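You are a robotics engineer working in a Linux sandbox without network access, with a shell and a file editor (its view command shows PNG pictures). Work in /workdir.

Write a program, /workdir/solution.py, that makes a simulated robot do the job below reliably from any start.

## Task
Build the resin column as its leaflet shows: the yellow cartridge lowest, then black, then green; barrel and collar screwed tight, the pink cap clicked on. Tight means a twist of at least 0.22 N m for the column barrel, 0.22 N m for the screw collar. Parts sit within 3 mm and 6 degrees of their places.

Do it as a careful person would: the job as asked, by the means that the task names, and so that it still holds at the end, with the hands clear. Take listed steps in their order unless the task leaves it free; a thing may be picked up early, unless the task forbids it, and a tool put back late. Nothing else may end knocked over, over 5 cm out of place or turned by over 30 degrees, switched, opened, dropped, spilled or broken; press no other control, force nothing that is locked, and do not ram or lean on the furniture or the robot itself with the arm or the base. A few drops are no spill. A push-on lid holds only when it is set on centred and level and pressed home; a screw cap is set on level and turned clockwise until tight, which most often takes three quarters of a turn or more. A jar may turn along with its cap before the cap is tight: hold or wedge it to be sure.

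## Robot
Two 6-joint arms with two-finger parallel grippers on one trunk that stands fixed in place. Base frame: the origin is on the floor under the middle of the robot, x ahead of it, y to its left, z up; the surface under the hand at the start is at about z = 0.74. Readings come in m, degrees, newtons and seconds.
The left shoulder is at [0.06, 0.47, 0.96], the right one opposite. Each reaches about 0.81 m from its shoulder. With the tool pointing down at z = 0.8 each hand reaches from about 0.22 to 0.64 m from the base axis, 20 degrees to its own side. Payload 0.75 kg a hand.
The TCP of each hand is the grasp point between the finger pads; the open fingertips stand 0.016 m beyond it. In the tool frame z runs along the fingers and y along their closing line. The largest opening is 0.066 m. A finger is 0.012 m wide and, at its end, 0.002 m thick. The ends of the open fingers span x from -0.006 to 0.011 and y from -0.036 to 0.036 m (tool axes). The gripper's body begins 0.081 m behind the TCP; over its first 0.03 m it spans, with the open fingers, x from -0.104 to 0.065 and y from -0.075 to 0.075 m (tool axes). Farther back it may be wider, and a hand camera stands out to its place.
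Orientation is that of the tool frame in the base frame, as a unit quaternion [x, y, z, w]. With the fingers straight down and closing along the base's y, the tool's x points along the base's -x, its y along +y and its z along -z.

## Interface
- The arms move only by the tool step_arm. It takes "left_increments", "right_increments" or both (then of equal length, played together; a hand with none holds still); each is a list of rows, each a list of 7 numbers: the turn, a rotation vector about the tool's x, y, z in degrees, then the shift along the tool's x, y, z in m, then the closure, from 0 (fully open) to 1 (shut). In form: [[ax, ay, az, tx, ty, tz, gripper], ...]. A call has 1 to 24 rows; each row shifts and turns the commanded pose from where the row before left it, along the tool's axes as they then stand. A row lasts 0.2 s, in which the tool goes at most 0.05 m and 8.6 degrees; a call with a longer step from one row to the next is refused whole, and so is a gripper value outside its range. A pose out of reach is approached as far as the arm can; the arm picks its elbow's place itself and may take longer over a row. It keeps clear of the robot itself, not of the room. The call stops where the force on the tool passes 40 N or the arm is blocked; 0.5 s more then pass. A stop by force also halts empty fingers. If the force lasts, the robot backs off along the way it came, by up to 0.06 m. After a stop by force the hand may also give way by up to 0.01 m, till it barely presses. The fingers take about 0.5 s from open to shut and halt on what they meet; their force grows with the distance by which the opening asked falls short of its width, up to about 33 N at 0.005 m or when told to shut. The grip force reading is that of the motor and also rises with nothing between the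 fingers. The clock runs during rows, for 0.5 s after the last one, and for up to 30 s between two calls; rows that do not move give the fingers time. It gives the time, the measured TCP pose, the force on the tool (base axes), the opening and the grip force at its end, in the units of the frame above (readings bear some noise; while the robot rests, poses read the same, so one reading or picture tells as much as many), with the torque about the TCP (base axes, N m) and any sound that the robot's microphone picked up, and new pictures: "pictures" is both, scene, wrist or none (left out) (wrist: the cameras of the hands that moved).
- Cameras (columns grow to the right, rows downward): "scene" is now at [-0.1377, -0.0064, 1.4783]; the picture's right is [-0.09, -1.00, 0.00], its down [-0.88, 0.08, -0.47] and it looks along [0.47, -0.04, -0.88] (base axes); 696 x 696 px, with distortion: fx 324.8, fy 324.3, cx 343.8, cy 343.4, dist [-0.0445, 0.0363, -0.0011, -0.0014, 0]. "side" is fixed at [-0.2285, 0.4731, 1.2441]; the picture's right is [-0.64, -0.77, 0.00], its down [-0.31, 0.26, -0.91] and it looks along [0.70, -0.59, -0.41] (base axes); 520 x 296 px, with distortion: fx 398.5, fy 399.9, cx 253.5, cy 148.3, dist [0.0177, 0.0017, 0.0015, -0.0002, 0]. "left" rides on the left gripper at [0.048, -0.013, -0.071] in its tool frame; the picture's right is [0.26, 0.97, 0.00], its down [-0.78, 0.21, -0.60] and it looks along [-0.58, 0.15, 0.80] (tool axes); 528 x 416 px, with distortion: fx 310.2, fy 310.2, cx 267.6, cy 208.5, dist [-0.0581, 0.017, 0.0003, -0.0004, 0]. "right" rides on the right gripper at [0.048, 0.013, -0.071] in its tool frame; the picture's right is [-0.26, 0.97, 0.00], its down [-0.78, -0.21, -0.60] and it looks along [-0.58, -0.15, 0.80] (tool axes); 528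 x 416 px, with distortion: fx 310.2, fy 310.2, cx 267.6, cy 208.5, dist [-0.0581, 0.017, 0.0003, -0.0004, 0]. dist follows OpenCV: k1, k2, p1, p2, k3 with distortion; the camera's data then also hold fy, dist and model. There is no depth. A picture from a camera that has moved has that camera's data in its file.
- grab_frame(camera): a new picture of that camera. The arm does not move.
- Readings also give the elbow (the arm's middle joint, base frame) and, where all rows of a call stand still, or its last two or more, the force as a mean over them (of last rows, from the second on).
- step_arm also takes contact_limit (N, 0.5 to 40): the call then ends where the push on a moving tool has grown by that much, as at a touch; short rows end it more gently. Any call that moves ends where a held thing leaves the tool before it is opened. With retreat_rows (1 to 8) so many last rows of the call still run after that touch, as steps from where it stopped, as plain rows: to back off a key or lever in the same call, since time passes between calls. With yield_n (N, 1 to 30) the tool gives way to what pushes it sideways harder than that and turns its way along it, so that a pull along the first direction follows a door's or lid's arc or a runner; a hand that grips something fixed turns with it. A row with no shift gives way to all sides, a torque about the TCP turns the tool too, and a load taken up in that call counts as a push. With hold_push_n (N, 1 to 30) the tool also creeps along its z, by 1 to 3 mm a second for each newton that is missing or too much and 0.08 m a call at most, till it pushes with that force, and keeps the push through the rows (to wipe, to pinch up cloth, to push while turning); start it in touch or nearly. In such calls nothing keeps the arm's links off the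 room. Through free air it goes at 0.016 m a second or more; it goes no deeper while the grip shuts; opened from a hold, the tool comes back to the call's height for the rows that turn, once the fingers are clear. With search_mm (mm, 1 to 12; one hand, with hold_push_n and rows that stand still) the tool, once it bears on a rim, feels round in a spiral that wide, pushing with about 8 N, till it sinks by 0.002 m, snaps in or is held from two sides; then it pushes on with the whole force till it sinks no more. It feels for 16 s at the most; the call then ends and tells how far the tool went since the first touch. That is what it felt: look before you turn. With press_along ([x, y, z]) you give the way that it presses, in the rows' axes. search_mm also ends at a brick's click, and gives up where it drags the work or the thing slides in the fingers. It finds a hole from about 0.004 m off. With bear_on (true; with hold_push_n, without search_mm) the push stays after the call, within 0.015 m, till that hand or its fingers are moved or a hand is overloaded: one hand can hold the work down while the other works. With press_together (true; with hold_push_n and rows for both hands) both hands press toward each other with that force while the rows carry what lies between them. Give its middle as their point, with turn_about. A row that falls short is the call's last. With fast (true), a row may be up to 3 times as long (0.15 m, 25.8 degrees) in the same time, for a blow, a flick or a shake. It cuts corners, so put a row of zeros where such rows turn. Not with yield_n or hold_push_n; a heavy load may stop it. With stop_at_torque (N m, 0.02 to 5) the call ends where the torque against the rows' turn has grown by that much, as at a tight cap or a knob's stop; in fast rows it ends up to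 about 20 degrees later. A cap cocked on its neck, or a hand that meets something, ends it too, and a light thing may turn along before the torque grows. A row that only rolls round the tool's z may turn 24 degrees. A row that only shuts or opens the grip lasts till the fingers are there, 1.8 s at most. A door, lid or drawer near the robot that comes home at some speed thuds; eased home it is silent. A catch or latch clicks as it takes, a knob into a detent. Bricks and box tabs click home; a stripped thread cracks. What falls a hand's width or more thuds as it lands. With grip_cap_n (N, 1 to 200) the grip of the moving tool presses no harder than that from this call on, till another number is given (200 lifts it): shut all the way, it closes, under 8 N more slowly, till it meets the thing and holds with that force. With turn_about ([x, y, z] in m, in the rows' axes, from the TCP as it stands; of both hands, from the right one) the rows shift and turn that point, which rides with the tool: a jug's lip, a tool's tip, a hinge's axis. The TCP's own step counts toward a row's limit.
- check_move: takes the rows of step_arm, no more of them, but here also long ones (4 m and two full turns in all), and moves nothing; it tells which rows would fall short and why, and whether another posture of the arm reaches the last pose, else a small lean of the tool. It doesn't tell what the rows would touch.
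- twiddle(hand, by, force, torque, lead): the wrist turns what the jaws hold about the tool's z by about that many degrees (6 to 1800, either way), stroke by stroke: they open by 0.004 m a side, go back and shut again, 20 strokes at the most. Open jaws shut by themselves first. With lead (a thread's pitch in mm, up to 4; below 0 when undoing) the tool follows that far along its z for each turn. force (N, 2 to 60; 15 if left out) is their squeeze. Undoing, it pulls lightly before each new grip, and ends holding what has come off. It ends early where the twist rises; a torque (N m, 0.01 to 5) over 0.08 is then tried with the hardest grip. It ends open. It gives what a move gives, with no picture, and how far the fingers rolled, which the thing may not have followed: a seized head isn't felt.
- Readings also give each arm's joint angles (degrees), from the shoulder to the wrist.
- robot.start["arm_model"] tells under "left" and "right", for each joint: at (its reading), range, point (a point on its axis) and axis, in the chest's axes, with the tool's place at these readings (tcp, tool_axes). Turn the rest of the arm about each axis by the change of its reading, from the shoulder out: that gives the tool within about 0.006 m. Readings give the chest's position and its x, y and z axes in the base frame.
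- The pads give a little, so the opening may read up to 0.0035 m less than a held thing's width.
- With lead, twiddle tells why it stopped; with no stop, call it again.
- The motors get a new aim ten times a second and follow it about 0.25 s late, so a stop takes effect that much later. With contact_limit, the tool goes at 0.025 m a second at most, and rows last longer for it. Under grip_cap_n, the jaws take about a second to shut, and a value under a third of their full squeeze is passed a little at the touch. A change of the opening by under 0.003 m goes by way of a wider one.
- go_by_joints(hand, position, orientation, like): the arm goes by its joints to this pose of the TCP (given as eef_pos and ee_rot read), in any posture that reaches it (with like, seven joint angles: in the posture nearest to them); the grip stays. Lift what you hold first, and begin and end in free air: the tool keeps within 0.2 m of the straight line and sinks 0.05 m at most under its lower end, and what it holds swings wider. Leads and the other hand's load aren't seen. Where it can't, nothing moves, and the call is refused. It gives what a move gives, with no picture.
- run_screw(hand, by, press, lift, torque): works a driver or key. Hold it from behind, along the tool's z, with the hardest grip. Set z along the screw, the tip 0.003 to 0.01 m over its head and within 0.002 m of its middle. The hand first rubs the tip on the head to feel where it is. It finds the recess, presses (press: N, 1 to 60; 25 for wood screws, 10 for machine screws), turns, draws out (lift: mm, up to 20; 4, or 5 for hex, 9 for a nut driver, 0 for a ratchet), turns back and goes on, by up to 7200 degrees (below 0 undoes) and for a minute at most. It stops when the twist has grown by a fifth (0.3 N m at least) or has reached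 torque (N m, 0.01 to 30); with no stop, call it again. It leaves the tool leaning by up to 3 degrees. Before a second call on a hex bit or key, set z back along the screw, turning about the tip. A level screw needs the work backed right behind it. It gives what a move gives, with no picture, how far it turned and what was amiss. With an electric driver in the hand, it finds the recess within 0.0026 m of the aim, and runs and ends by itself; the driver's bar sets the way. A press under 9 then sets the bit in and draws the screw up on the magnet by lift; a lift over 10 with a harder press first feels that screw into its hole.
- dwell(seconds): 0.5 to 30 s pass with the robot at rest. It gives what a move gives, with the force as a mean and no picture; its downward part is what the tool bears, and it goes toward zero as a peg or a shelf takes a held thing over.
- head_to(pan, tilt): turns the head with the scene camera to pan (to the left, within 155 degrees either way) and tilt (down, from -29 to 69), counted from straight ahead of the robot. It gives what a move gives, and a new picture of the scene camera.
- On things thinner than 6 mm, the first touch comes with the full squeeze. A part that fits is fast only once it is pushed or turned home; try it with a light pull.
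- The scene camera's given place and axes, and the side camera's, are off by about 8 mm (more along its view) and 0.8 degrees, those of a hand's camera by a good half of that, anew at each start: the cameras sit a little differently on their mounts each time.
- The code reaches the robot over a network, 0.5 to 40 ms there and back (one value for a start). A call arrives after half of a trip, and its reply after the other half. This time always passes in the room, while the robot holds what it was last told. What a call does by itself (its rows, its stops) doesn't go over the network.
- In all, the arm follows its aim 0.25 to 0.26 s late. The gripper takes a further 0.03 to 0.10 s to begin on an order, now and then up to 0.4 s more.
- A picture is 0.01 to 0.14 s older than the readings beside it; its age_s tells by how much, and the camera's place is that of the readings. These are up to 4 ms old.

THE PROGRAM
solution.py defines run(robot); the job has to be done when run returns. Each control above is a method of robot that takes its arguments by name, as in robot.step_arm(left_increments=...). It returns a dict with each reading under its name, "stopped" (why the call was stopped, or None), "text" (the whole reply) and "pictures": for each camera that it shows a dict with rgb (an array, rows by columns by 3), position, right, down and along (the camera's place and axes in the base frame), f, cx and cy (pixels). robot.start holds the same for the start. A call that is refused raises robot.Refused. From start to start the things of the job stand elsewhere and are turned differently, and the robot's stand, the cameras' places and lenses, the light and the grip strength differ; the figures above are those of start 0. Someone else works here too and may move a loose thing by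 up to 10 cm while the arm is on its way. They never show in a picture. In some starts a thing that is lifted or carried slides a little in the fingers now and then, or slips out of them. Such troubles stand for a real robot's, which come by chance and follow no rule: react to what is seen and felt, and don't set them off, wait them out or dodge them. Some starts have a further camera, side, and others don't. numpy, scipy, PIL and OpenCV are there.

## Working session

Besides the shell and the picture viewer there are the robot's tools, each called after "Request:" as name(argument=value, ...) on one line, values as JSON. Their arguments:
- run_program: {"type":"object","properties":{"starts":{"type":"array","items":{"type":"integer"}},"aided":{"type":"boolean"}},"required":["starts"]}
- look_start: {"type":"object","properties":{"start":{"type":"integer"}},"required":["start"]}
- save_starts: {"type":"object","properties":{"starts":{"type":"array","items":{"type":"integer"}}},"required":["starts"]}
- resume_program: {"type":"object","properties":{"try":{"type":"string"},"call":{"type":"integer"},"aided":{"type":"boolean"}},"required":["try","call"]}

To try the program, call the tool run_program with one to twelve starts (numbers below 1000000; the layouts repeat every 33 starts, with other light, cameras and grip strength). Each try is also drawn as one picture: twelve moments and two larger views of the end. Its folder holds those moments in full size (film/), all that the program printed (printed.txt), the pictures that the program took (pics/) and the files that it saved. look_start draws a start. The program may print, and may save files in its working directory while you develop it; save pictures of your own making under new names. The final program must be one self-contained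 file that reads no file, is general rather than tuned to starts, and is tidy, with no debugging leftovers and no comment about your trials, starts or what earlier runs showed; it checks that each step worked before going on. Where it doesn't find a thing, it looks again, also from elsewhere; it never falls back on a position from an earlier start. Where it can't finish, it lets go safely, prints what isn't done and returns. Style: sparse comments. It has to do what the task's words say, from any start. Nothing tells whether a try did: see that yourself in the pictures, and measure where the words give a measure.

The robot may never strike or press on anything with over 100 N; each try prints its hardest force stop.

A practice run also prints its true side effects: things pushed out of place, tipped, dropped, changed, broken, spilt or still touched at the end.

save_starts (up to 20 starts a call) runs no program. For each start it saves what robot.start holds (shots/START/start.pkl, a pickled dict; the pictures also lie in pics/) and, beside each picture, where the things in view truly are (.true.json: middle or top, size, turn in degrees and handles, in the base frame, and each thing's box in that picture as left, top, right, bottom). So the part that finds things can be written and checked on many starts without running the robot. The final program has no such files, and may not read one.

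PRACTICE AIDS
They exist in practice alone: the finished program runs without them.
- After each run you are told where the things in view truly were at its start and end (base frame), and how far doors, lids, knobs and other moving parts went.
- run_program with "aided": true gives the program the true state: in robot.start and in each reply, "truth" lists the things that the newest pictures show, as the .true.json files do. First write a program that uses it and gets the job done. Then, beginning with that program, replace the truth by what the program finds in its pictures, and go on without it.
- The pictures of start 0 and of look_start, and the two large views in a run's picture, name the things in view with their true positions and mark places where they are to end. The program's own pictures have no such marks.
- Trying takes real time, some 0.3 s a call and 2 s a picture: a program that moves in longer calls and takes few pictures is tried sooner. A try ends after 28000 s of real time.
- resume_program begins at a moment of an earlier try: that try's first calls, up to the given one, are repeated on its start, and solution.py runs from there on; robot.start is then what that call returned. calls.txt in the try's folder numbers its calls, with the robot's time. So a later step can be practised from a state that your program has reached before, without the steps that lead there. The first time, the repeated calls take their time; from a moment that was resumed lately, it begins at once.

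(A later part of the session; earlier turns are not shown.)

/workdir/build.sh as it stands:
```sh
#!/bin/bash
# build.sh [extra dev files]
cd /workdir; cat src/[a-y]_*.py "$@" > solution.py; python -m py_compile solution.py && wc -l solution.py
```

Request:
run_program(starts=[212,213,214,215,216,217,218,219,220,221,222], aided=false)

```text
start 212: the program ran to its end; ended at 853 s after 358 calls; force stops 0; side effects: none; picture: runs/038_start212/film.png
truly, at the start (base frame, m): large frit middle [0.37, 0.084, 0.761], turned -90.0 degrees; seal ring middle [0.37, -0.145, 0.76], turned -90.0 degrees; resin cartridge middle [0.327, -0.24, 0.763], turned 144.0 degrees; carbon cartridge middle [0.548, 0.082, 0.764], turned -21.0 degrees; guard cartridge middle [0.484, -0.204, 0.763], turned -151.0 degrees; small frit middle [0.37, 0.169, 0.761], turned -90.0 degrees; column head middle [0.462, 0.12, 0.77], turned 6.0 degrees; column barrel middle [0.314, -0.042, 0.801], turned -41.0 degrees; screw collar middle [0.55, -0.144, 0.758], turned 162.0 degrees; luer cap middle [0.414, -0.19, 0.756], turned 167.0 degrees; column foot middle [0.47, -0.03, 0.777], turned -90.0 degrees; column kit board middle [0.44, -0.03, 0.749], turned -90.0 degrees; blue scrub top middle [0.471, 0.435, 0.758]; folded scrub top middle [0.459, -0.474, 0.769], turned -89.0 degrees; folded scrub top middle [0.476, -0.469, 0.749], turned -91.0 degrees; resin column leaflet middle [0.733, -0.039, 0.873], turned -91.0 degrees
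truly, at the end (base frame, m): large frit middle [0.47, -0.03, 0.796], turned -104.0 degrees; seal ring middle [0.47, -0.03, 0.8], turned -89.0 degrees; resin cartridge middle [0.47, -0.029, 0.816], turned -140.0 degrees; carbon cartridge middle [0.47, -0.03, 0.846], turned -55.0 degrees; guard cartridge middle [0.47, -0.03, 0.876], turned -101.0 degrees; small frit middle [0.47, -0.029, 0.893], turned -167.0 degrees; column head middle [0.47, -0.029, 0.918], turned -62.0 degrees; column barrel middle [0.47, -0.029, 0.854], turned -28.0 degrees; screw collar middle [0.47, -0.029, 0.905], turned -160.0 degrees; luer cap middle [0.47, -0.029, 0.939], turned -124.0 degrees; folded scrub top middle [0.459, -0.474, 0.769], turned -89.0 degrees; blue scrub top middle [0.471, 0.435, 0.758]; folded scrub top middle [0.476, -0.469, 0.749], turned -91.0 degrees
The column is built.

start 213: the program ran to its end; ended at 919 s after 400 calls; force stops 0; side effects: none; picture: runs/038_start213/film.png
truly, at the start (base frame, m): large frit middle [0.42, 0.135, 0.76], turned -90.0 degrees; seal ring middle [0.42, -0.095, 0.76], turned -90.0 degrees; resin cartridge middle [0.366, 0.044, 0.763], turned -24.0 degrees; carbon cartridge middle [0.481, 0.221, 0.763], turned -122.0 degrees; guard cartridge middle [0.362, -0.198, 0.763], turned -135.0 degrees; small frit middle [0.42, 0.22, 0.76], turned -90.0 degrees; column head middle [0.6, 0.117, 0.769], turned -133.0 degrees; column barrel middle [0.57, 0.22, 0.801], turned -90.0 degrees; screw collar middle [0.497, -0.17, 0.758], turned -83.0 degrees; luer cap middle [0.438, 0.042, 0.756], turned 178.0 degrees; column kit board middle [0.49, 0.02, 0.749], turned -90.0 degrees; column foot middle [0.52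, 0.02, 0.777], turned -90.0 degrees; folded scrub top middle [0.509, -0.424, 0.769], turned -89.0 degrees; folded scrub top middle [0.526, -0.419, 0.749], turned -91.0 degrees
truly, at the end (base frame, m): large frit middle [0.515, 0.023, 0.797], turned -40.0 degrees; seal ring middle [0.515, 0.023, 0.8], turned -76.0 degrees; resin cartridge middle [0.516, 0.023, 0.817], turned -74.0 degrees; carbon cartridge middle [0.515, 0.023, 0.846], turned 169.0 degrees; guard cartridge middle [0.515, 0.023, 0.876], turned -13.0 degrees; small frit middle [0.515, 0.023, 0.893], turned -175.0 degrees; column head middle [0.515, 0.023, 0.918], turned -150.0 degrees; column barrel middle [0.515, 0.024, 0.854], turned -85.0 degrees; screw collar middle [0.515, 0.024, 0.905], turned 34.0 degrees; luer cap middle [0.515, 0.023, 0.94], turned -136.0 degrees; folded scrub top middle [0.509, -0.424, 0.769], turned -89.0 degrees; folded scrub top middle [0.526, -0.419, 0.749], turned -91.0 degrees; blue scrub top middle [0.521, 0.485, 0.758]
The column is built.

start 214: the program ran to its end; ended at 926 s after 374 calls; force stops 0; side effects: none; picture: runs/038_start214/film.png
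truly, at the start (base frame, m): large frit middle [0.37, 0.084, 0.76], turned -90.0 degrees; seal ring middle [0.37, -0.145, 0.76], turned -90.0 degrees; resin cartridge middle [0.552, -0.134, 0.763], turned 2.0 degrees; carbon cartridge middle [0.446, -0.132, 0.763], turned -135.0 degrees; guard cartridge middle [0.289, -0.066, 0.759], turned -100.0 degrees; small frit middle [0.37, 0.169, 0.76], turned -90.0 degrees; column head middle [0.512, 0.081, 0.769], turned 146.0 degrees; column barrel middle [0.553, 0.158, 0.801], turned -54.0 degrees; screw collar middle [0.389, -0.253, 0.758], turned -105.0 degrees; luer cap middle [0.283, -0.177, 0.748], turned 82.0 degrees; column foot middle [0.47, -0.03, 0.777], turned -90.0 degrees; column kit board middle [0.44, -0.03, 0.749], turned -90.0 degrees; blue scrub top middle [0.47, 0.435, 0.758]
truly, at the end (base frame, m): large frit middle [0.466, -0.03, 0.797], turned -104.0 degrees; seal ring middle [0.466, -0.03, 0.8], turned -90.0 degrees; resin cartridge middle [0.466, -0.03, 0.817], turned 20.0 degrees; carbon cartridge middle [0.466, -0.031, 0.847], turned -124.0 degrees; guard cartridge middle [0.466, -0.03, 0.877], turned -163.0 degrees; small frit middle [0.466, -0.03, 0.894], turned -175.0 degrees; column head middle [0.466, -0.031, 0.918], turned 165.0 degrees; column barrel middle [0.466, -0.03, 0.855], turned -61.0 degrees; screw collar middle [0.466, -0.03, 0.905], turned 35.0 degrees; luer cap middle [0.466, -0.031, 0.94], turned 10.0 degrees; folded scrub top middle [0.459, -0.474, 0.769], turned -89.0 degrees; blue scrub top middle [0.471, 0.435, 0.758]; folded scrub top middle [0.476, -0.469, 0.749], turned -91.0 degrees
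The column is built.

start 215: the program ran to its end; ended at 807 s after 330 calls; force stops 0; side effects: none; picture: runs/038_start215/film.png
truly, at the start (base frame, m): large frit middle [0.37, 0.284, 0.761], turned -90.0 degrees; seal ring middle [0.37, 0.055, 0.76], turned -90.0 degrees; resin cartridge middle [0.337, 0.14, 0.763], turned -166.0 degrees; carbon cartridge middle [0.28, 0.27, 0.756], turned 90.0 degrees; guard cartridge middle [0.488, 0.066, 0.763], turned -136.0 degrees; small frit middle [0.37, 0.369, 0.761], turned -90.0 degrees; column head middle [0.504, 0.353, 0.77], turned 7.0 degrees; column barrel middle [0.536, 0.269, 0.802], turned -76.0 degrees; screw collar middle [0.351, -0.047, 0.758], turned -34.0 degrees; luer cap middle [0.548, 0.068, 0.756], turned -128.0 degrees; column foot middle [0.47, 0.17, 0.777], turned -90.0 degrees; column kit board middle [0.44, 0.17, 0.749], turned -90.0 degrees; folded scrub top middle [0.459, -0.274, 0.769], turned -89.0 degrees; folded scrub top middle [0.476, -0.269, 0.749], turned -91.0 degrees; blue scrub top middle [0.47, 0.635, 0.758]; resin column leaflet middle [0.744, 0.154, 0.873], turned -89.0 degrees
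truly, at the end (base frame, m): large frit middle [0.47, 0.172, 0.796], turned -22.0 degrees; seal ring middle [0.471, 0.171, 0.8], turned -67.0 degrees; resin cartridge middle [0.47, 0.172, 0.816], turned -143.0 degrees; carbon cartridge middle [0.471, 0.172, 0.846], turned -108.0 degrees; guard cartridge middle [0.47, 0.171, 0.876], turned -111.0 degrees; small frit middle [0.47, 0.171, 0.893], turned -22.0 degrees; column head middle [0.47, 0.172, 0.918], turned -18.0 degrees; column barrel middle [0.47, 0.172, 0.854], turned -56.0 degrees; screw collar middle [0.47, 0.172, 0.905], turned 27.0 degrees; luer cap middle [0.47, 0.172, 0.939], turned -148.0 degrees; folded scrub top middle [0.459, -0.274, 0.769], turned -89.0 degrees; folded scrub top middle [0.476, -0.269, 0.749], turned -91.0 degrees; column foot middle [0.47, 0.172, 0.777], turned -91.0 degrees; column kit board middle [0.44, 0.172, 0.749], turned -90.0 degrees; blue scrub top middle [0.47, 0.635, 0.758]
the green cartridge is not where it was
The column is built.

start 216: the program ran to its end; ended at 863 s after 358 calls; force stops 0; side effects: none; picture: runs/038_start216/film.png
truly, at the start (base frame, m): large frit middle [0.42, 0.235, 0.76], turned -90.0 degrees; seal ring middle [0.42, 0.005, 0.76], turned -90.0 degrees; resin cartridge middle [0.358, -0.04, 0.763], turned 105.0 degrees; carbon cartridge middle [0.324, 0.171, 0.755], turned 81.0 degrees; guard cartridge middle [0.387, 0.155, 0.763], turned 147.0 degrees; small frit middle [0.42, 0.32, 0.76], turned -90.0 degrees; column head middle [0.34, 0.272, 0.765], turned -170.0 degrees; column barrel middle [0.58, 0.269, 0.801], turned 93.0 degrees; screw collar middle [0.516, -0.082, 0.758], turned -112.0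 degrees; luer cap middle [0.49, 0.044, 0.756], turned -73.0 degrees; column foot middle [0.52, 0.12, 0.777], turned -90.0 degrees; column kit board middle [0.49, 0.12, 0.749], turned -90.0 degrees; blue scrub top middle [0.52, 0.585, 0.758]; folded scrub top middle [0.509, -0.324, 0.769], turned -89.0 degrees; folded scrub top middle [0.526, -0.319, 0.749], turned -91.0 degrees
truly, at the end (base frame, m): large frit middle [0.517, 0.123, 0.796], turned -98.0 degrees; seal ring middle [0.518, 0.122, 0.8], turned -69.0 degrees; resin cartridge middle [0.518, 0.122, 0.816], turned 128.0 degrees; carbon cartridge middle [0.518, 0.122, 0.846], turned 140.0 degrees; guard cartridge middle [0.518, 0.122, 0.876], turned 160.0 degrees; small frit middle [0.518, 0.122, 0.893], turned -99.0 degrees; column head middle [0.517, 0.122, 0.918], turned -32.0 degrees; column barrel middle [0.518, 0.122, 0.854], turned 111.0 degrees; screw collar middle [0.518, 0.122, 0.905], turned -39.0 degrees; luer cap middle [0.517, 0.122, 0.939], turned -110.0 degrees; folded scrub top middle [0.509, -0.324, 0.769], turned -89.0 degrees; folded scrub top middle [0.526, -0.319, 0.749], turned -91.0 degrees; blue scrub top middle [0.52, 0.585, 0.758]; column foot middle [0.518, 0.122, 0.777], turned -91.0 degrees; column kit board middle [0.488, 0.123, 0.749], turned -90.0 degrees
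The column is built.

start 217: the program ran to its end; ended at 1220 s after 461 calls; force stops 0; side effects: none; picture: runs/038_start217/film.png
truly, at the start (base frame, m): large frit middle [0.37, 0.085, 0.76], turned -90.0 degrees; seal ring middle [0.37, -0.145, 0.76], turned -90.0 degrees; resin cartridge middle [0.326, -0.207, 0.763], turned 115.0 degrees; carbon cartridge middle [0.505, 0.103, 0.763], turned 107.0 degrees; guard cartridge middle [0.328, -0.017, 0.763], turned -176.0 degrees; small frit middle [0.37, 0.17, 0.76], turned -90.0 degrees; column head middle [0.289, 0.044, 0.765], turned -136.0 degrees; column barrel middle [0.52, 0.17, 0.801], turned -90.0 degrees; screw collar middle [0.531, -0.147, 0.758], turned 126.0 degrees; luer cap middle [0.543, -0.228, 0.756], turned -55.0 degrees; column foot middle [0.47, -0.03, 0.777], turned -90.0 degrees; column kit board middle [0.44, -0.03, 0.749], turned -90.0 degrees; blue scrub top middle [0.47, 0.435, 0.758]; folded scrub top middle [0.459, -0.474, 0.769], turned -89.0 degrees
truly, at the end (base frame, m): large frit middle [0.469, -0.029, 0.797], turned -102.0 degrees; seal ring middle [0.469, -0.029, 0.8], turned -91.0 degrees; resin cartridge middle [0.469, -0.029, 0.816], turned -168.0 degrees; carbon cartridge middle [0.469, -0.03, 0.846], turned 71.0 degrees; guard cartridge middle [0.469, -0.03, 0.876], turned -156.0 degrees; small frit middle [0.469, -0.03, 0.893], turned -173.0 degrees; column head middle [0.468, -0.03, 0.918], turned 73.0 degrees; column barrel middle [0.469, -0.029, 0.854], turned -107.0 degrees; screw collar middle [0.469, -0.029, 0.905], turned -154.0 degrees; luer cap middle [0.468, -0.03, 0.94], turned -63.0 degrees; folded scrub top middle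 [0.459, -0.474, 0.769], turned -89.0 degrees; blue scrub top middle [0.47, 0.435, 0.758]; folded scrub top middle [0.476, -0.469, 0.749], turned -91.0 degrees
The column is built.

start 218: the program ran to its end; ended at 1187 s after 495 calls; force stops 0; side effects: none; picture: runs/038_start218/film.png
truly, at the start (base frame, m): large frit middle [0.37, 0.085, 0.76], turned -90.0 degrees; seal ring middle [0.37, -0.145, 0.76], turned -90.0 degrees; resin cartridge middle [0.511, -0.168, 0.763], turned -130.0 degrees; carbon cartridge middle [0.507, 0.097, 0.764], turned -153.0 degrees; guard cartridge middle [0.336, -0.073, 0.763], turned -84.0 degrees; small frit middle [0.37, 0.17, 0.761], turned -90.0 degrees; column head middle [0.288, 0.134, 0.761], turned -106.0 degrees; column barrel middle [0.334, 0.014, 0.801], turned 33.0 degrees; screw collar middle [0.415, -0.228, 0.758], turned -69.0 degrees; luer cap middle [0.597, -0.008, 0.746], turned -90.0 degrees; column foot middle [0.47, -0.03, 0.777], turned -90.0 degrees; column kit board middle [0.44, -0.03, 0.749], turned -90.0 degrees; folded scrub top middle [0.459, -0.474, 0.769], turned -89.0 degrees; folded scrub top middle [0.476, -0.469, 0.749], turned -91.0 degrees; blue scrub top middle [0.47, 0.435, 0.758]
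truly, at the end (base frame, m): large frit middle [0.47, -0.029, 0.797], turned -42.0 degrees; seal ring middle [0.469, -0.029, 0.8], turned -91.0 degrees; resin cartridge middle [0.469, -0.028, 0.817], turned -115.0 degrees; carbon cartridge middle [0.47, -0.029, 0.847], turned -135.0 degrees; guard cartridge middle [0.47, -0.029, 0.877], turned -130.0 degrees; small frit middle [0.47, -0.029, 0.894], turned -21.0 degrees; column head middle [0.47, -0.029, 0.919], turned -154.0 degrees; column barrel middle [0.47, -0.028, 0.855], turned 42.0 degrees; screw collar middle [0.47, -0.029, 0.905], turned -112.0 degrees; luer cap middle [0.47, -0.029, 0.94], turned -151.0 degrees; folded scrub top middle [0.459, -0.474, 0.769], turned -89.0 degrees; blue scrub top middle [0.471, 0.435, 0.758]; folded scrub top middle [0.476, -0.469, 0.749], turned -91.0 degrees
The column is built.

start 219: the program ran to its end; ended at 1026 s after 444 calls; force stops 0; side effects: none; picture: runs/038_start219/film.png
truly, at the start (base frame, m): large frit middle [0.42, 0.085, 0.76], turned -90.0 degrees; seal ring middle [0.42, -0.145, 0.76], turned -90.0 degrees; resin cartridge middle [0.516, -0.191, 0.763], turned 97.0 degrees; carbon cartridge middle [0.336, 0.022, 0.755], turned 114.0 degrees; guard cartridge middle [0.413, -0.031, 0.763], turned 175.0 degrees; small frit middle [0.42, 0.17, 0.76], turned -90.0 degrees; column head middle [0.49, 0.071, 0.769], turned 55.0 degrees; column barrel middle [0.575, 0.134, 0.801], turned -141.0 degrees; screw collar middle [0.571, -0.127, 0.758], turned 170.0 degrees; luer cap middle [0.365, -0.108, 0.756], turned -112.0 degrees; column foot middle [0.52, -0.03, 0.777], turned -90.0 degrees; column kit board middle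 [0.49, -0.03, 0.749], turned -90.0 degrees; blue scrub top middle [0.521, 0.435, 0.758]
truly, at the end (base frame, m): large frit middle [0.513, -0.028, 0.797], turned -104.0 degrees; seal ring middle [0.513, -0.028, 0.8], turned 10.0 degrees; resin cartridge middle [0.514, -0.028, 0.817], turned 67.0 degrees; carbon cartridge middle [0.513, -0.028, 0.847], turned 61.0 degrees; guard cartridge middle [0.513, -0.028, 0.877], turned -152.0 degrees; small frit middle [0.513, -0.028, 0.894], turned -4.0 degrees; column head middle [0.513, -0.028, 0.919], turned 5.0 degrees; column barrel middle [0.513, -0.028, 0.855], turned -122.0 degrees; screw collar middle [0.513, -0.028, 0.905], turned 167.0 degrees; luer cap middle [0.513, -0.028, 0.94], turned -173.0 degrees; folded scrub top middle [0.509, -0.474, 0.769], turned -89.0 degrees; blue scrub top middle [0.521, 0.435, 0.758]; folded scrub top middle [0.526, -0.469, 0.749], turned -91.0 degrees
the seal ring sits askew in the fingers
the hand does not get to the seal ring
the small frit has moved
the column head has moved
The column is built.

start 220: the program ran to its end; ended at 921 s after 403 calls; force stops 0; side effects: none; picture: runs/038_start220/film.png
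truly, at the start (base frame, m): large frit middle [0.37, 0.184, 0.761], turned -90.0 degrees; seal ring middle [0.37, -0.045, 0.76], turned -90.0 degrees; resin cartridge middle [0.311, -0.046, 0.763], turned 87.0 degrees; carbon cartridge middle [0.36, 0.069, 0.763], turned -101.0 degrees; guard cartridge middle [0.273, -0.163, 0.756], turned -87.0 degrees; small frit middle [0.37, 0.269, 0.761], turned -90.0 degrees; column head middle [0.37, 0.123, 0.769], turned 95.0 degrees; column barrel middle [0.536, 0.171, 0.802], turned -61.0 degrees; screw collar middle [0.428, -0.15, 0.758], turned 166.0 degrees; luer cap middle [0.319, 0.106, 0.756], turned 47.0 degrees; column foot middle [0.47, 0.07, 0.777], turned -90.0 degrees; column kit board middle [0.44, 0.07, 0.749], turned -90.0 degrees; folded scrub top middle [0.459, -0.374, 0.769], turned -89.0 degrees; folded scrub top middle [0.476, -0.369, 0.749], turned -91.0 degrees; resin column leaflet middle [0.711, 0.064, 0.873], turned -95.0 degrees; blue scrub top middle [0.47, 0.535, 0.758]
truly, at the end (base frame, m): large frit middle [0.469, 0.073, 0.796], turned -82.0 degrees; seal ring middle [0.468, 0.074, 0.8], turned -76.0 degrees; resin cartridge middle [0.468, 0.073, 0.816], turned 103.0 degrees; carbon cartridge middle [0.469, 0.073, 0.846], turned -70.0 degrees; guard cartridge middle [0.468, 0.073, 0.876], turned 64.0 degrees; small frit middle [0.469, 0.072, 0.893], turned -172.0 degrees; column head middle [0.468, 0.073, 0.918], turned 116.0 degrees; column barrel middle [0.469, 0.073, 0.854], turned -41.0 degrees; screw collar middle [0.469, 0.073, 0.905], turned -129.0 degrees; luer cap middle [0.468, 0.073, 0.939], turned 49.0 degrees; folded scrub top middle [0.459, -0.374, 0.769], turned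 -89.0 degrees; folded scrub top middle [0.476, -0.369, 0.749], turned -91.0 degrees; blue scrub top middle [0.47, 0.535, 0.758]; column foot middle [0.469, 0.073, 0.777], turned -90.0 degrees; column kit board middle [0.439, 0.073, 0.749], turned -90.0 degrees
The column is built.

start 221: the program ran to its end; ended at 1011 s after 402 calls; force stops 0; side effects: none; picture: runs/038_start221/film.png
truly, at the start (base frame, m): large frit middle [0.42, 0.235, 0.76], turned -90.0 degrees; seal ring middle [0.42, 0.005, 0.76], turned -90.0 degrees; resin cartridge middle [0.427, 0.091, 0.763], turned -94.0 degrees; carbon cartridge middle [0.325, 0.22, 0.756], turned -86.0 degrees; guard cartridge middle [0.615, 0.232, 0.763], turned -80.0 degrees; small frit middle [0.42, 0.32, 0.76], turned -90.0 degrees; column head middle [0.342, 0.308, 0.765], turned 120.0 degrees; column barrel middle [0.602, 0.012, 0.801], turned 28.0 degrees; screw collar middle [0.521, -0.038, 0.758], turned 88.0 degrees; luer cap middle [0.465, -0.045, 0.756], turned 31.0 degrees; column kit board middle [0.49, 0.12, 0.749], turned -90.0 degrees; blue scrub top middle [0.52, 0.585, 0.758]; column foot middle [0.52, 0.12, 0.777], turned -90.0 degrees
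truly, at the end (base frame, m): large frit middle [0.517, 0.122, 0.797], turned -94.0 degrees; seal ring middle [0.517, 0.122, 0.8], turned -69.0 degrees; resin cartridge middle [0.517, 0.121, 0.817], turned -87.0 degrees; carbon cartridge middle [0.517, 0.122, 0.847], turned -49.0 degrees; guard cartridge middle [0.517, 0.121, 0.877], turned -95.0 degrees; small frit middle [0.517, 0.122, 0.894], turned -92.0 degrees; column head middle [0.517, 0.122, 0.918], turned 11.0 degrees; column barrel middle [0.517, 0.122, 0.855], turned 62.0 degrees; screw collar middle [0.517, 0.122, 0.905], turned 133.0 degrees; luer cap middle [0.517, 0.122, 0.94], turned 54.0 degrees; folded scrub top middle [0.509, -0.324, 0.769], turned -89.0 degrees; folded scrub top middle [0.526, -0.319, 0.749], turned -91.0 degrees; blue scrub top middle [0.521, 0.585, 0.758]; column foot middle [0.517, 0.122, 0.778], turned -91.0 degrees; column kit board middle [0.488, 0.122, 0.75], turned -89.0 degrees
The column is built.

start 222: the program ran to its end; ended at 960 s after 388 calls; force stops 0; side effects: none; picture: runs/038_start222/film.png
truly, at the start (base frame, m): large frit middle [0.37, 0.085, 0.76], turned -90.0 degrees; seal ring middle [0.37, -0.145, 0.76], turned -90.0 degrees; resin cartridge middle [0.292, -0.048, 0.759], turned 53.0 degrees; carbon cartridge middle [0.539, 0.087, 0.763], turned 60.0 degrees; guard cartridge middle [0.538, -0.221, 0.763], turned -117.0 degrees; small frit middle [0.37, 0.17, 0.76], turned -90.0 degrees; column head middle [0.451, 0.068, 0.769], turned -44.0 degrees; column barrel middle [0.52, 0.17, 0.801], turned -90.0 degrees; screw collar middle [0.368, -0.077, 0.758], turned -177.0 degrees; luer cap middle [0.469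, -0.201, 0.756], turned 73.0 degrees; column foot middle [0.47, -0.03, 0.777], turned -90.0 degrees; column kit board middle [0.44, -0.03, 0.749], turned -90.0 degrees
truly, at the end (base frame, m): large frit middle [0.468, -0.028, 0.797], turned -103.0 degrees; seal ring middle [0.468, -0.028, 0.8], turned -90.0 degrees; resin cartridge middle [0.468, -0.028, 0.817], turned -20.0 degrees; carbon cartridge middle [0.468, -0.028, 0.847], turned 13.0 degrees; guard cartridge middle [0.468, -0.028, 0.877], turned -95.0 degrees; small frit middle [0.468, -0.028, 0.893], turned -173.0 degrees; column head middle [0.469, -0.028, 0.918], turned -98.0 degrees; column barrel middle [0.468, -0.027, 0.854], turned -52.0 degrees; screw collar middle [0.468, -0.027, 0.905], turned -92.0 degrees; luer cap middle [0.469, -0.028, 0.94], turned 151.0 degrees; folded scrub top middle [0.459, -0.474, 0.769], turned -89.0 degrees; blue scrub top middle [0.47, 0.435, 0.758]; folded scrub top middle [0.476, -0.469, 0.749], turned -91.0 degrees
The column is built.
```

View /workdir/runs/038_start219/film.png

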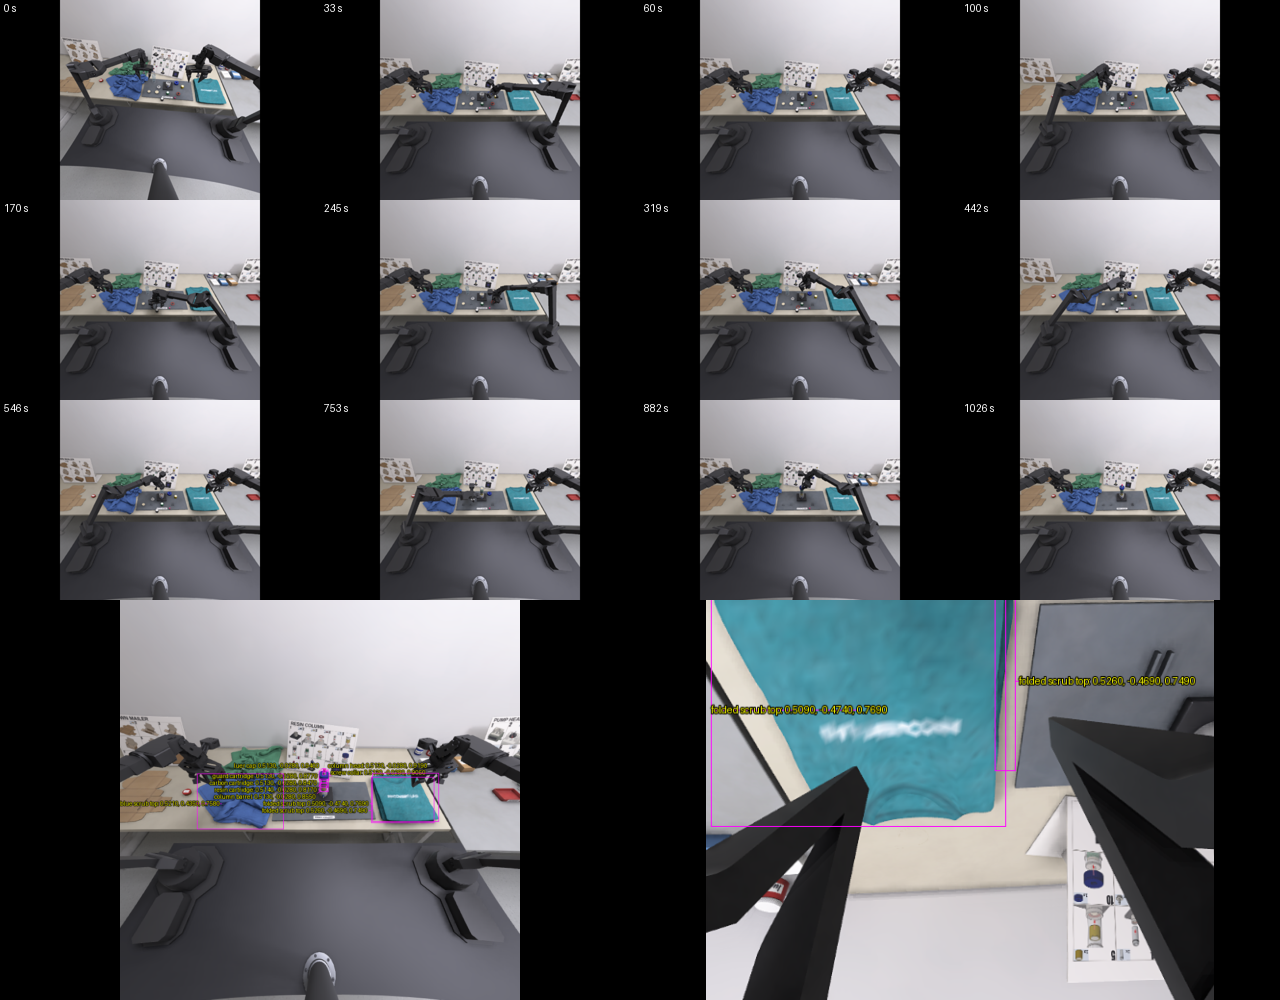

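Request:
run_program(starts=[223,224,225,226,227,228,229,230,231,232], aided=false)

```text
start 223: the program ran to its end; ended at 975 s after 395 calls; force stops 0; side effects: none; picture: runs/039_start223/film.png
truly, at the start (base frame, m): large frit middle [0.42, 0.185, 0.76], turned -90.0 degrees; seal ring middle [0.42, -0.045, 0.76], turned -90.0 degrees; resin cartridge middle [0.586, -0.11, 0.763], turned -95.0 degrees; carbon cartridge middle [0.316, 0.152, 0.755], turned -88.0 degrees; guard cartridge middle [0.338, -0.06, 0.755], turned 61.0 degrees; small frit middle [0.42, 0.27, 0.761], turned -90.0 degrees; column head middle [0.371, 0.242, 0.77], turned 91.0 degrees; column barrel middle [0.575, 0.237, 0.802], turned 21.0 degrees; screw collar middle [0.339, 0.055, 0.755], turned -69.0 degrees; luer cap middle [0.413, -0.173, 0.756], turned 98.0 degrees; column foot middle [0.52, 0.07, 0.777], turned -90.0 degrees; column kit board middle [0.49, 0.07, 0.749], turned -90.0 degrees; folded scrub top middle [0.509, -0.374, 0.769], turned -89.0 degrees; folded scrub top middle [0.526, -0.369, 0.749], turned -91.0 degrees
truly, at the end (base frame, m): large frit middle [0.519, 0.072, 0.796], turned -44.0 degrees; seal ring middle [0.518, 0.072, 0.8], turned -72.0 degrees; resin cartridge middle [0.519, 0.073, 0.816], turned -28.0 degrees; carbon cartridge middle [0.518, 0.072, 0.846], turned -7.0 degrees; guard cartridge middle [0.519, 0.072, 0.876], turned 80.0 degrees; small frit middle [0.519, 0.072, 0.893], turned -175.0 degrees; column head middle [0.518, 0.072, 0.918], turned 146.0 degrees; column barrel middle [0.518, 0.072, 0.854], turned 34.0 degrees; screw collar middle [0.518, 0.072, 0.905], turned 102.0 degrees; luer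 cap middle [0.518, 0.072, 0.939], turned -138.0 degrees; folded scrub top middle [0.509, -0.374, 0.769], turned -89.0 degrees; folded scrub top middle [0.526, -0.369, 0.749], turned -91.0 degrees; blue scrub top middle [0.52, 0.535, 0.758]
The column is built.

start 224: the program ran to its end; ended at 1033 s after 471 calls; force stops 0; side effects: none; picture: runs/039_start224/film.png
truly, at the start (base frame, m): large frit middle [0.47, 0.135, 0.761], turned -90.0 degrees; seal ring middle [0.47, -0.095, 0.76], turned -90.0 degrees; resin cartridge middle [0.517, -0.179, 0.763], turned 28.0 degrees; carbon cartridge middle [0.583, 0.112, 0.764], turned -73.0 degrees; guard cartridge middle [0.452, -0.195, 0.763], turned 41.0 degrees; small frit middle [0.47, 0.22, 0.761], turned -90.0 degrees; column head middle [0.54, 0.22, 0.77], turned -90.0 degrees; column barrel middle [0.65, 0.163, 0.802], turned 179.0 degrees; screw collar middle [0.639, -0.129, 0.758], turned -85.0 degrees; luer cap middle [0.49, 0.088, 0.757], turned -76.0 degrees; folded scrub top middle [0.559, -0.424, 0.769], turned -89.0 degrees; column kit board middle [0.54, 0.02, 0.75], turned -90.0 degrees; column foot middle [0.57, 0.02, 0.778], turned -90.0 degrees; folded scrub top middle [0.576, -0.419, 0.749], turned -91.0 degrees; gold sample pot middle [0.585, 0.82, 0.748], turned -90.0 degrees; brown mailer right inner wall middle [0.501, 0.922, 0.741], turned to 0.0 degrees (shut 90.0, open 0.0)
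truly, at the end (base frame, m): large frit middle [0.564, 0.024, 0.796], turned -43.0 degrees; seal ring middle [0.564, 0.024, 0.8], turned -73.0 degrees; resin cartridge middle [0.565, 0.024, 0.816], turned 82.0 degrees; carbon cartridge middle [0.564, 0.024, 0.846], turned -98.0 degrees; guard cartridge middle [0.565, 0.023, 0.876], turned 159.0 degrees; small frit middle [0.565, 0.024, 0.893], turned 174.0 degrees; column head middle [0.564, 0.024, 0.918], turned 137.0 degrees; column barrel middle [0.565, 0.024, 0.854], turned 115.0 degrees; screw collar middle [0.565, 0.024, 0.905], turned -60.0 degrees; luer cap middle [0.564, 0.024, 0.939], turned -146.0 degrees; folded scrub top middle [0.559, -0.424, 0.769], turned -89.0 degrees; folded scrub top middle [0.576, -0.419, 0.749], turned -91.0 degrees; blue scrub top middle [0.57, 0.485, 0.758]
truly, parts that move: brown mailer right inner wall turns from 90 (shut) to 0 (open) degrees: 0 at the start, 0 to 0 on the way, 0 at the end; brown mailer right wall top turns from 90 (shut) to 0 (open) degrees: 0 at the start, 0 to 0 on the way, 0 at the end; brown mailer right front ear turns from 90 (shut) to 0 (open) degrees: -0 at the start, -0 to -0 on the way, -0 at the end
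the seal ring is not in the fingers
the column head is not in the fingers
The column is built.

start 225: the program ran to its end; ended at 951 s after 371 calls; force stops 0; side effects: none; picture: runs/039_start225/film.png
truly, at the start (base frame, m): large frit middle [0.37, 0.085, 0.76], turned -90.0 degrees; seal ring middle [0.37, -0.145, 0.76], turned -90.0 degrees; resin cartridge middle [0.287, -0.07, 0.758], turned 169.0 degrees; carbon cartridge middle [0.472, -0.237, 0.763], turned -25.0 degrees; guard cartridge middle [0.284, -0.255, 0.755], turned 74.0 degrees; small frit middle [0.37, 0.17, 0.76], turned -90.0 degrees; column head middle [0.321, 0.158, 0.769], turned 178.0 degrees; column barrel middle [0.33, 0.016, 0.801], turned -40.0 degrees; screw collar middle [0.548, -0.206, 0.758], turned -14.0 degrees; luer cap middle [0.496, -0.165, 0.756], turned -169.0 degrees; column foot middle [0.47, -0.03, 0.777], turned -90.0 degrees; column kit board middle [0.44, -0.03, 0.749], turned -90.0 degrees; folded scrub top middle [0.459, -0.474, 0.769], turned -89.0 degrees; folded scrub top middle [0.476, -0.469, 0.749], turned -91.0 degrees; blue scrub top middle [0.47, 0.435, 0.758]; resin column leaflet middle [0.744, -0.035, 0.873], turned -80.0 degrees
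truly, at the end (base frame, m): large frit middle [0.471, -0.029, 0.797], turned -36.0 degrees; seal ring middle [0.47, -0.03, 0.8], turned -91.0 degrees; resin cartridge middle [0.471, -0.029, 0.816], turned 110.0 degrees; carbon cartridge middle [0.471, -0.03, 0.846], turned -52.0 degrees; guard cartridge middle [0.471, -0.029, 0.876], turned -2.0 degrees; small frit middle [0.47, -0.029, 0.893], turned -8.0 degrees; column head middle [0.47, -0.03, 0.918], turned 144.0 degrees; column barrel middle [0.47, -0.029, 0.854], turned -28.0 degrees; screw collar middle [0.47, -0.029, 0.905], turned -8.0 degrees; luer cap middle [0.47, -0.03, 0.94], turned 178.0 degrees; folded scrub top middle [0.459, -0.474, 0.769], turned -89.0 degrees; blue scrub top middle [0.47, 0.435, 0.758]; folded scrub top middle [0.476, -0.469, 0.749], turned -91.0 degrees
The column is built.

start 226: the program ran to its end; ended at 1033 s after 451 calls; force stops 0; side effects: none; picture: runs/039_start226/film.png
truly, at the start (base frame, m): large frit middle [0.42, 0.134, 0.76], turned -90.0 degrees; seal ring middle [0.42, -0.095, 0.76], turned -90.0 degrees; resin cartridge middle [0.39, 0.068, 0.763], turned -169.0 degrees; carbon cartridge middle [0.404, -0.043, 0.763], turned 1.0 degrees; guard cartridge middle [0.321, -0.054, 0.755], turned -133.0 degrees; small frit middle [0.42, 0.219, 0.76], turned -90.0 degrees; column head middle [0.342, 0.208, 0.765], turned 136.0 degrees; column barrel middle [0.591, 0.133, 0.801], turned 69.0 degrees; screw collar middle [0.531, -0.18, 0.758], turned -114.0 degrees; luer cap middle [0.638, -0.151, 0.746], turned 89.0 degrees; column foot middle [0.52, 0.02, 0.777], turned -90.0 degrees; column kit board middle [0.49,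 0.02, 0.749], turned -90.0 degrees; blue scrub top middle [0.521, 0.485, 0.758]
truly, at the end (base frame, m): large frit middle [0.519, 0.021, 0.797], turned -152.0 degrees; seal ring middle [0.519, 0.02, 0.8], turned -80.0 degrees; resin cartridge middle [0.52, 0.021, 0.817], turned 145.0 degrees; carbon cartridge middle [0.52, 0.021, 0.847], turned -17.0 degrees; guard cartridge middle [0.52, 0.021, 0.877], turned -75.0 degrees; small frit middle [0.52, 0.021, 0.894], turned 163.0 degrees; column head middle [0.52, 0.02, 0.918], turned -86.0 degrees; column barrel middle [0.52, 0.021, 0.855], turned 69.0 degrees; screw collar middle [0.52, 0.021, 0.905], turned -24.0 degrees; luer cap middle [0.52, 0.02, 0.94], turned 128.0 degrees; folded scrub top middle [0.509, -0.424, 0.769], turned -89.0 degrees; folded scrub top middle [0.526, -0.419, 0.749], turned -91.0 degrees; blue scrub top middle [0.521, 0.485, 0.758]
The column is built.

start 227: the program ran to its end; ended at 813 s after 340 calls; force stops 0; side effects: none; picture: runs/039_start227/film.png
truly, at the start (base frame, m): large frit middle [0.42, 0.235, 0.761], turned -90.0 degrees; seal ring middle [0.42, 0.005, 0.76], turned -90.0 degrees; resin cartridge middle [0.471, -0.083, 0.763], turned 146.0 degrees; carbon cartridge middle [0.364, 0.164, 0.763], turned 116.0 degrees; guard cartridge middle [0.325, -0.088, 0.755], turned -158.0 degrees; small frit middle [0.42, 0.32, 0.761], turned -90.0 degrees; column head middle [0.379, 0.073, 0.769], turned 134.0 degrees; column barrel middle [0.324, 0.319, 0.793], turned -12.0 degrees; screw collar middle [0.556, -0.048, 0.758], turned -100.0 degrees; luer cap middle [0.532, 0.017, 0.756], turned 93.0 degrees; folded scrub top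 middle [0.509, -0.324, 0.769], turned -89.0 degrees; column foot middle [0.52, 0.12, 0.777], turned -90.0 degrees; column kit board middle [0.49, 0.12, 0.749], turned -90.0 degrees; folded scrub top middle [0.526, -0.319, 0.749], turned -91.0 degrees
truly, at the end (base frame, m): large frit middle [0.519, 0.122, 0.796], turned -97.0 degrees; seal ring middle [0.519, 0.122, 0.8], turned -68.0 degrees; resin cartridge middle [0.518, 0.123, 0.816], turned 172.0 degrees; carbon cartridge middle [0.519, 0.123, 0.846], turned 125.0 degrees; guard cartridge middle [0.519, 0.123, 0.876], turned -134.0 degrees; small frit middle [0.519, 0.123, 0.893], turned -47.0 degrees; column head middle [0.519, 0.122, 0.918], turned 154.0 degrees; column barrel middle [0.519, 0.123, 0.854], turned 20.0 degrees; screw collar middle [0.519, 0.123, 0.905], turned -71.0 degrees; luer cap middle [0.519, 0.122, 0.939], turned 56.0 degrees; folded scrub top middle [0.509, -0.324, 0.769], turned -89.0 degrees; folded scrub top middle [0.526, -0.319, 0.749], turned -91.0 degrees; blue scrub top middle [0.521, 0.585, 0.758]; column kit board middle [0.489, 0.124, 0.749], turned -90.0 degrees; column foot middle [0.519, 0.123, 0.777], turned -91.0 degrees
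The column is built.

start 228: the program ran to its end; ended at 1048 s after 452 calls; force stops 0; side effects: none; picture: runs/039_start228/film.png
truly, at the start (base frame, m): large frit middle [0.37, 0.285, 0.76], turned -90.0 degrees; seal ring middle [0.37, 0.055, 0.76], turned -90.0 degrees; resin cartridge middle [0.44, 0.07, 0.763], turned -122.0 degrees; carbon cartridge middle [0.352, -0.032, 0.763], turned -101.0 degrees; guard cartridge middle [0.276, 0.133, 0.756], turned 82.0 degrees; small frit middle [0.37, 0.37, 0.761], turned -90.0 degrees; column head middle [0.291, 0.187, 0.765], turned 144.0 degrees; column barrel middle [0.459, 0.315, 0.802], turned -161.0 degrees; screw collar middle [0.537, 0.032, 0.758], turned 51.0 degrees; luer cap middle [0.284, 0.049, 0.748], turned 17.0 degrees; column foot middle [0.47, 0.17, 0.777], turned -90.0 degrees; column kit board middle [0.44, 0.17, 0.749], turned -90.0 degrees; folded scrub top middle [0.459, -0.274, 0.769], turned -89.0 degrees; folded scrub top middle [0.476, -0.269, 0.749], turned -91.0 degrees; blue scrub top middle [0.471, 0.635, 0.758]; resin column leaflet middle [0.716, 0.172, 0.873], turned -88.0 degrees
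truly, at the end (base frame, m): large frit middle [0.47, 0.173, 0.796], turned -177.0 degrees; seal ring middle [0.471, 0.173, 0.8], turned -83.0 degrees; resin cartridge middle [0.471, 0.173, 0.816], turned -175.0 degrees; carbon cartridge middle [0.471, 0.173, 0.846], turned -83.0 degrees; guard cartridge middle [0.471, 0.173, 0.876], turned 16.0 degrees; small frit middle [0.471, 0.173, 0.893], turned 158.0 degrees; column head middle [0.471, 0.173, 0.918], turned -138.0 degrees; column barrel middle [0.471, 0.174, 0.854], turned -136.0 degrees; screw collar middle [0.471, 0.174, 0.905], turned 49.0 degrees; luer cap middle [0.471, 0.173, 0.939], turned 117.0 degrees; folded scrub top middle [0.459, -0.274, 0.769], turned -89.0 degrees; folded scrub top middle [0.476, -0.269, 0.749], turned -91.0 degrees; column foot middle [0.471, 0.174, 0.777], turned -92.0 degrees; column kit board middle [0.44, 0.175, 0.749], turned -90.0 degrees; blue scrub top middle [0.471, 0.635, 0.758]
The column is built.

start 229: the program ran to its end; ended at 963 s after 441 calls; force stops 0; side effects: none; picture: runs/039_start229/film.png
truly, at the start (base frame, m): large frit middle [0.42, 0.085, 0.761], turned -90.0 degrees; seal ring middle [0.42, -0.146, 0.76], turned -90.0 degrees; resin cartridge middle [0.331, 0.05, 0.755], turned 49.0 degrees; carbon cartridge middle [0.338, -0.026, 0.755], turned 56.0 degrees; guard cartridge middle [0.357, 0.124, 0.764], turned 108.0 degrees; small frit middle [0.42, 0.17, 0.761], turned -90.0 degrees; column head middle [0.407, -0.013, 0.77], turned 144.0 degrees; column barrel middle [0.561, -0.15, 0.801], turned -64.0 degrees; screw collar middle [0.583, 0.103, 0.759], turned -5.0 degrees; luer cap middle [0.46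, -0.206, 0.756], turned 77.0 degrees; blue scrub top middle [0.52, 0.435, 0.758]; column kit board middle [0.49, -0.03, 0.75], turned -90.0 degrees; column foot middle [0.52, -0.03, 0.778], turned -90.0 degrees
truly, at the end (base frame, m): large frit middle [0.504, -0.033, 0.797], turned -103.0 degrees; seal ring middle [0.504, -0.033, 0.8], turned -149.0 degrees; resin cartridge middle [0.504, -0.033, 0.816], turned 52.0 degrees; carbon cartridge middle [0.505, -0.033, 0.846], turned 69.0 degrees; guard cartridge middle [0.504, -0.033, 0.876], turned 81.0 degrees; small frit middle [0.504, -0.033, 0.893], turned -14.0 degrees; column head middle [0.504, -0.033, 0.918], turned 83.0 degrees; column barrel middle [0.504, -0.033, 0.854], turned -50.0 degrees; screw collar middle [0.504, -0.033, 0.905], turned -62.0 degrees; luer cap middle [0.504, -0.033, 0.94], turned 29.0 degrees; blue scrub top middle [0.52, 0.435, 0.758]; folded scrub top middle [0.509, -0.474, 0.769], turned -89.0 degrees; folded scrub top middle [0.526, -0.469, 0.749], turned -91.0 degrees
The column is built.

start 230: the program ran to its end; ended at 952 s after 395 calls; force stops 0; side effects: none; picture: runs/039_start230/film.png
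truly, at the start (base frame, m): large frit middle [0.42, 0.085, 0.761], turned -90.0 degrees; seal ring middle [0.42, -0.145, 0.76], turned -90.0 degrees; resin cartridge middle [0.53, -0.152, 0.763], turned 76.0 degrees; carbon cartridge middle [0.537, 0.099, 0.764], turned -78.0 degrees; guard cartridge middle [0.361, -0.135, 0.763], turned -17.0 degrees; small frit middle [0.42, 0.17, 0.761], turned -90.0 degrees; column head middle [0.413, 0.02, 0.769], turned -28.0 degrees; column barrel middle [0.601, 0.104, 0.802], turned -6.0 degrees; screw collar middle [0.6, -0.238, 0.758], turned 12.0 degrees; luer cap middle [0.542, -0.271, 0.756], turned 107.0 degrees; folded scrub top middle [0.509, -0.474, 0.769], turned -89.0 degrees; column kit board middle [0.49, -0.03, 0.749], turned -90.0 degrees; column foot middle [0.52, -0.03, 0.777], turned -90.0 degrees; folded scrub top middle [0.526, -0.469, 0.749], turned -91.0 degrees
truly, at the end (base frame, m): large frit middle [0.517, -0.027, 0.797], turned -108.0 degrees; seal ring middle [0.516, -0.027, 0.8], turned -46.0 degrees; resin cartridge middle [0.517, -0.027, 0.816], turned 109.0 degrees; carbon cartridge middle [0.517, -0.027, 0.846], turned -126.0 degrees; guard cartridge middle [0.517, -0.028, 0.876], turned 44.0 degrees; small frit middle [0.517, -0.028, 0.893], turned 154.0 degrees; column head middle [0.517, -0.028, 0.918], turned -50.0 degrees; column barrel middle [0.517, -0.027, 0.854], turned -5.0 degrees; screw collar middle [0.517, -0.027, 0.905], turned 7.0 degrees; luer cap middle [0.517, -0.028, 0.94], turned -178.0 degrees; folded scrub top middle [0.509, -0.474, 0.769], turned -89.0 degrees; blue scrub top middle [0.521, 0.435, 0.758]; folded scrub top middle [0.526, -0.469, 0.749],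 turned -91.0 degrees
The column is built.

start 231: the program ran to its end; ended at 933 s after 363 calls; force stops 0; side effects: none; picture: runs/039_start231/film.png
truly, at the start (base frame, m): large frit middle [0.37, 0.085, 0.76], turned -90.0 degrees; seal ring middle [0.37, -0.145, 0.76], turned -90.0 degrees; resin cartridge middle [0.288, 0.133, 0.755], turned -116.0 degrees; carbon cartridge middle [0.426, 0.178, 0.763], turned -95.0 degrees; guard cartridge middle [0.569, -0.084, 0.763], turned -95.0 degrees; small frit middle [0.37, 0.17, 0.76], turned -90.0 degrees; column head middle [0.329, -0.019, 0.769], turned 37.0 degrees; column barrel middle [0.553, 0.11, 0.801], turned 95.0 degrees; screw collar middle [0.51, -0.186, 0.758], turned -84.0 degrees; luer cap middle [0.328, -0.081, 0.756], turned -19.0 degrees; column foot middle [0.47, -0.03, 0.777], turned -90.0 degrees; column kit board middle [0.44, -0.03, 0.749], turned -90.0 degrees; blue scrub top middle [0.47, 0.435, 0.758]
truly, at the end (base frame, m): large frit middle [0.468, -0.029, 0.796], turned -105.0 degrees; seal ring middle [0.468, -0.029, 0.8], turned -91.0 degrees; resin cartridge middle [0.469, -0.028, 0.816], turned -162.0 degrees; carbon cartridge middle [0.469, -0.029, 0.846], turned -57.0 degrees; guard cartridge middle [0.469, -0.029, 0.876], turned -89.0 degrees; small frit middle [0.469, -0.029, 0.893], turned -5.0 degrees; column head middle [0.468, -0.029, 0.918], turned 48.0 degrees; column barrel middle [0.469, -0.029, 0.854], turned 86.0 degrees; screw collar middle [0.469, -0.029, 0.905], turned 7.0 degrees; luer cap middle [0.468, -0.029, 0.939], turned 28.0 degrees; folded scrub top middle [0.459, -0.474, 0.769], turned -89.0 degrees; blue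 scrub top middle [0.471, 0.435, 0.758]; folded scrub top middle [0.476, -0.469, 0.749], turned -91.0 degrees
The column is built.

start 232: the program ran to its end; ended at 1150 s after 511 calls; force stops 0; side effects: none; picture: runs/039_start232/film.png
truly, at the start (base frame, m): large frit middle [0.37, 0.135, 0.761], turned -90.0 degrees; seal ring middle [0.37, -0.095, 0.76], turned -90.0 degrees; resin cartridge middle [0.365, 0.004, 0.764], turned 154.0 degrees; carbon cartridge middle [0.318, 0.199, 0.764], turned -129.0 degrees; guard cartridge middle [0.29, -0.138, 0.759], turned 25.0 degrees; small frit middle [0.37, 0.22, 0.761], turned -90.0 degrees; column head middle [0.44, 0.22, 0.77], turned -90.0 degrees; column barrel middle [0.528, 0.18, 0.802], turned -134.0 degrees; screw collar middle [0.506, -0.166, 0.758], turned 71.0 degrees; luer cap middle [0.508, -0.088, 0.756], turned 75.0 degrees; column foot middle [0.47, 0.02, 0.778], turned -90.0 degrees; column kit board middle [0.44, 0.02, 0.75], turned -90.0 degrees
truly, at the end (base frame, m): large frit middle [0.448, 0.014, 0.796], turned -108.0 degrees; seal ring middle [0.448, 0.014, 0.8], turned -95.0 degrees; resin cartridge middle [0.448, 0.014, 0.816], turned 150.0 degrees; carbon cartridge middle [0.448, 0.014, 0.846], turned 153.0 degrees; guard cartridge middle [0.448, 0.014, 0.876], turned 74.0 degrees; small frit middle [0.448, 0.014, 0.893], turned -174.0 degrees; column head middle [0.448, 0.014, 0.918], turned -155.0 degrees; column barrel middle [0.448, 0.014, 0.854], turned -129.0 degrees; screw collar middle [0.448, 0.014, 0.905], turned 61.0 degrees; luer cap middle [0.448, 0.014, 0.939], turned 83.0 degrees; folded scrub top middle [0.459, -0.424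, 0.769], turned -89.0 degrees; folded scrub top middle [0.476, -0.419, 0.749], turned -91.0 degrees; blue scrub top middle [0.47, 0.485, 0.758]
the column barrel is not in the fingers
the column head has moved
The column is built.
```

```bash
cd /workdir && md5sum solution.py && for d in runs/038_* runs/039_*; do echo -n "$d "; ls $d/pics | grep png | sed 's/_.*//' | sort -un | awk 'NR>1 && $1-p>18{printf "%d ", $1-p} {p=$1} END{print ""}'; done; ./build.sh dev/dbg.py
```

```text
108dd36e9aab2c1b874ee2aef4d89858  solution.py
runs/038_start212 62 71 
runs/038_start213 70 75 
runs/038_start214 61 55 
runs/038_start215 51 48 
runs/038_start216 50 56 
runs/038_start217 72 58 
runs/038_start218 93 100 
runs/038_start219 74 68 
runs/038_start220 48 52 
runs/038_start221 52 58 
runs/038_start222 62 53 
runs/039_start223 63 61 
runs/039_start224 83 100 
runs/039_start225 58 56 
runs/039_start226 58 125 
runs/039_start227 56 47 
runs/039_start228 96 95 
runs/039_start229 59 143 
runs/039_start230 82 61 
runs/039_start231 57 54 
runs/039_start232 194 24 53 
1859 solution.py
```

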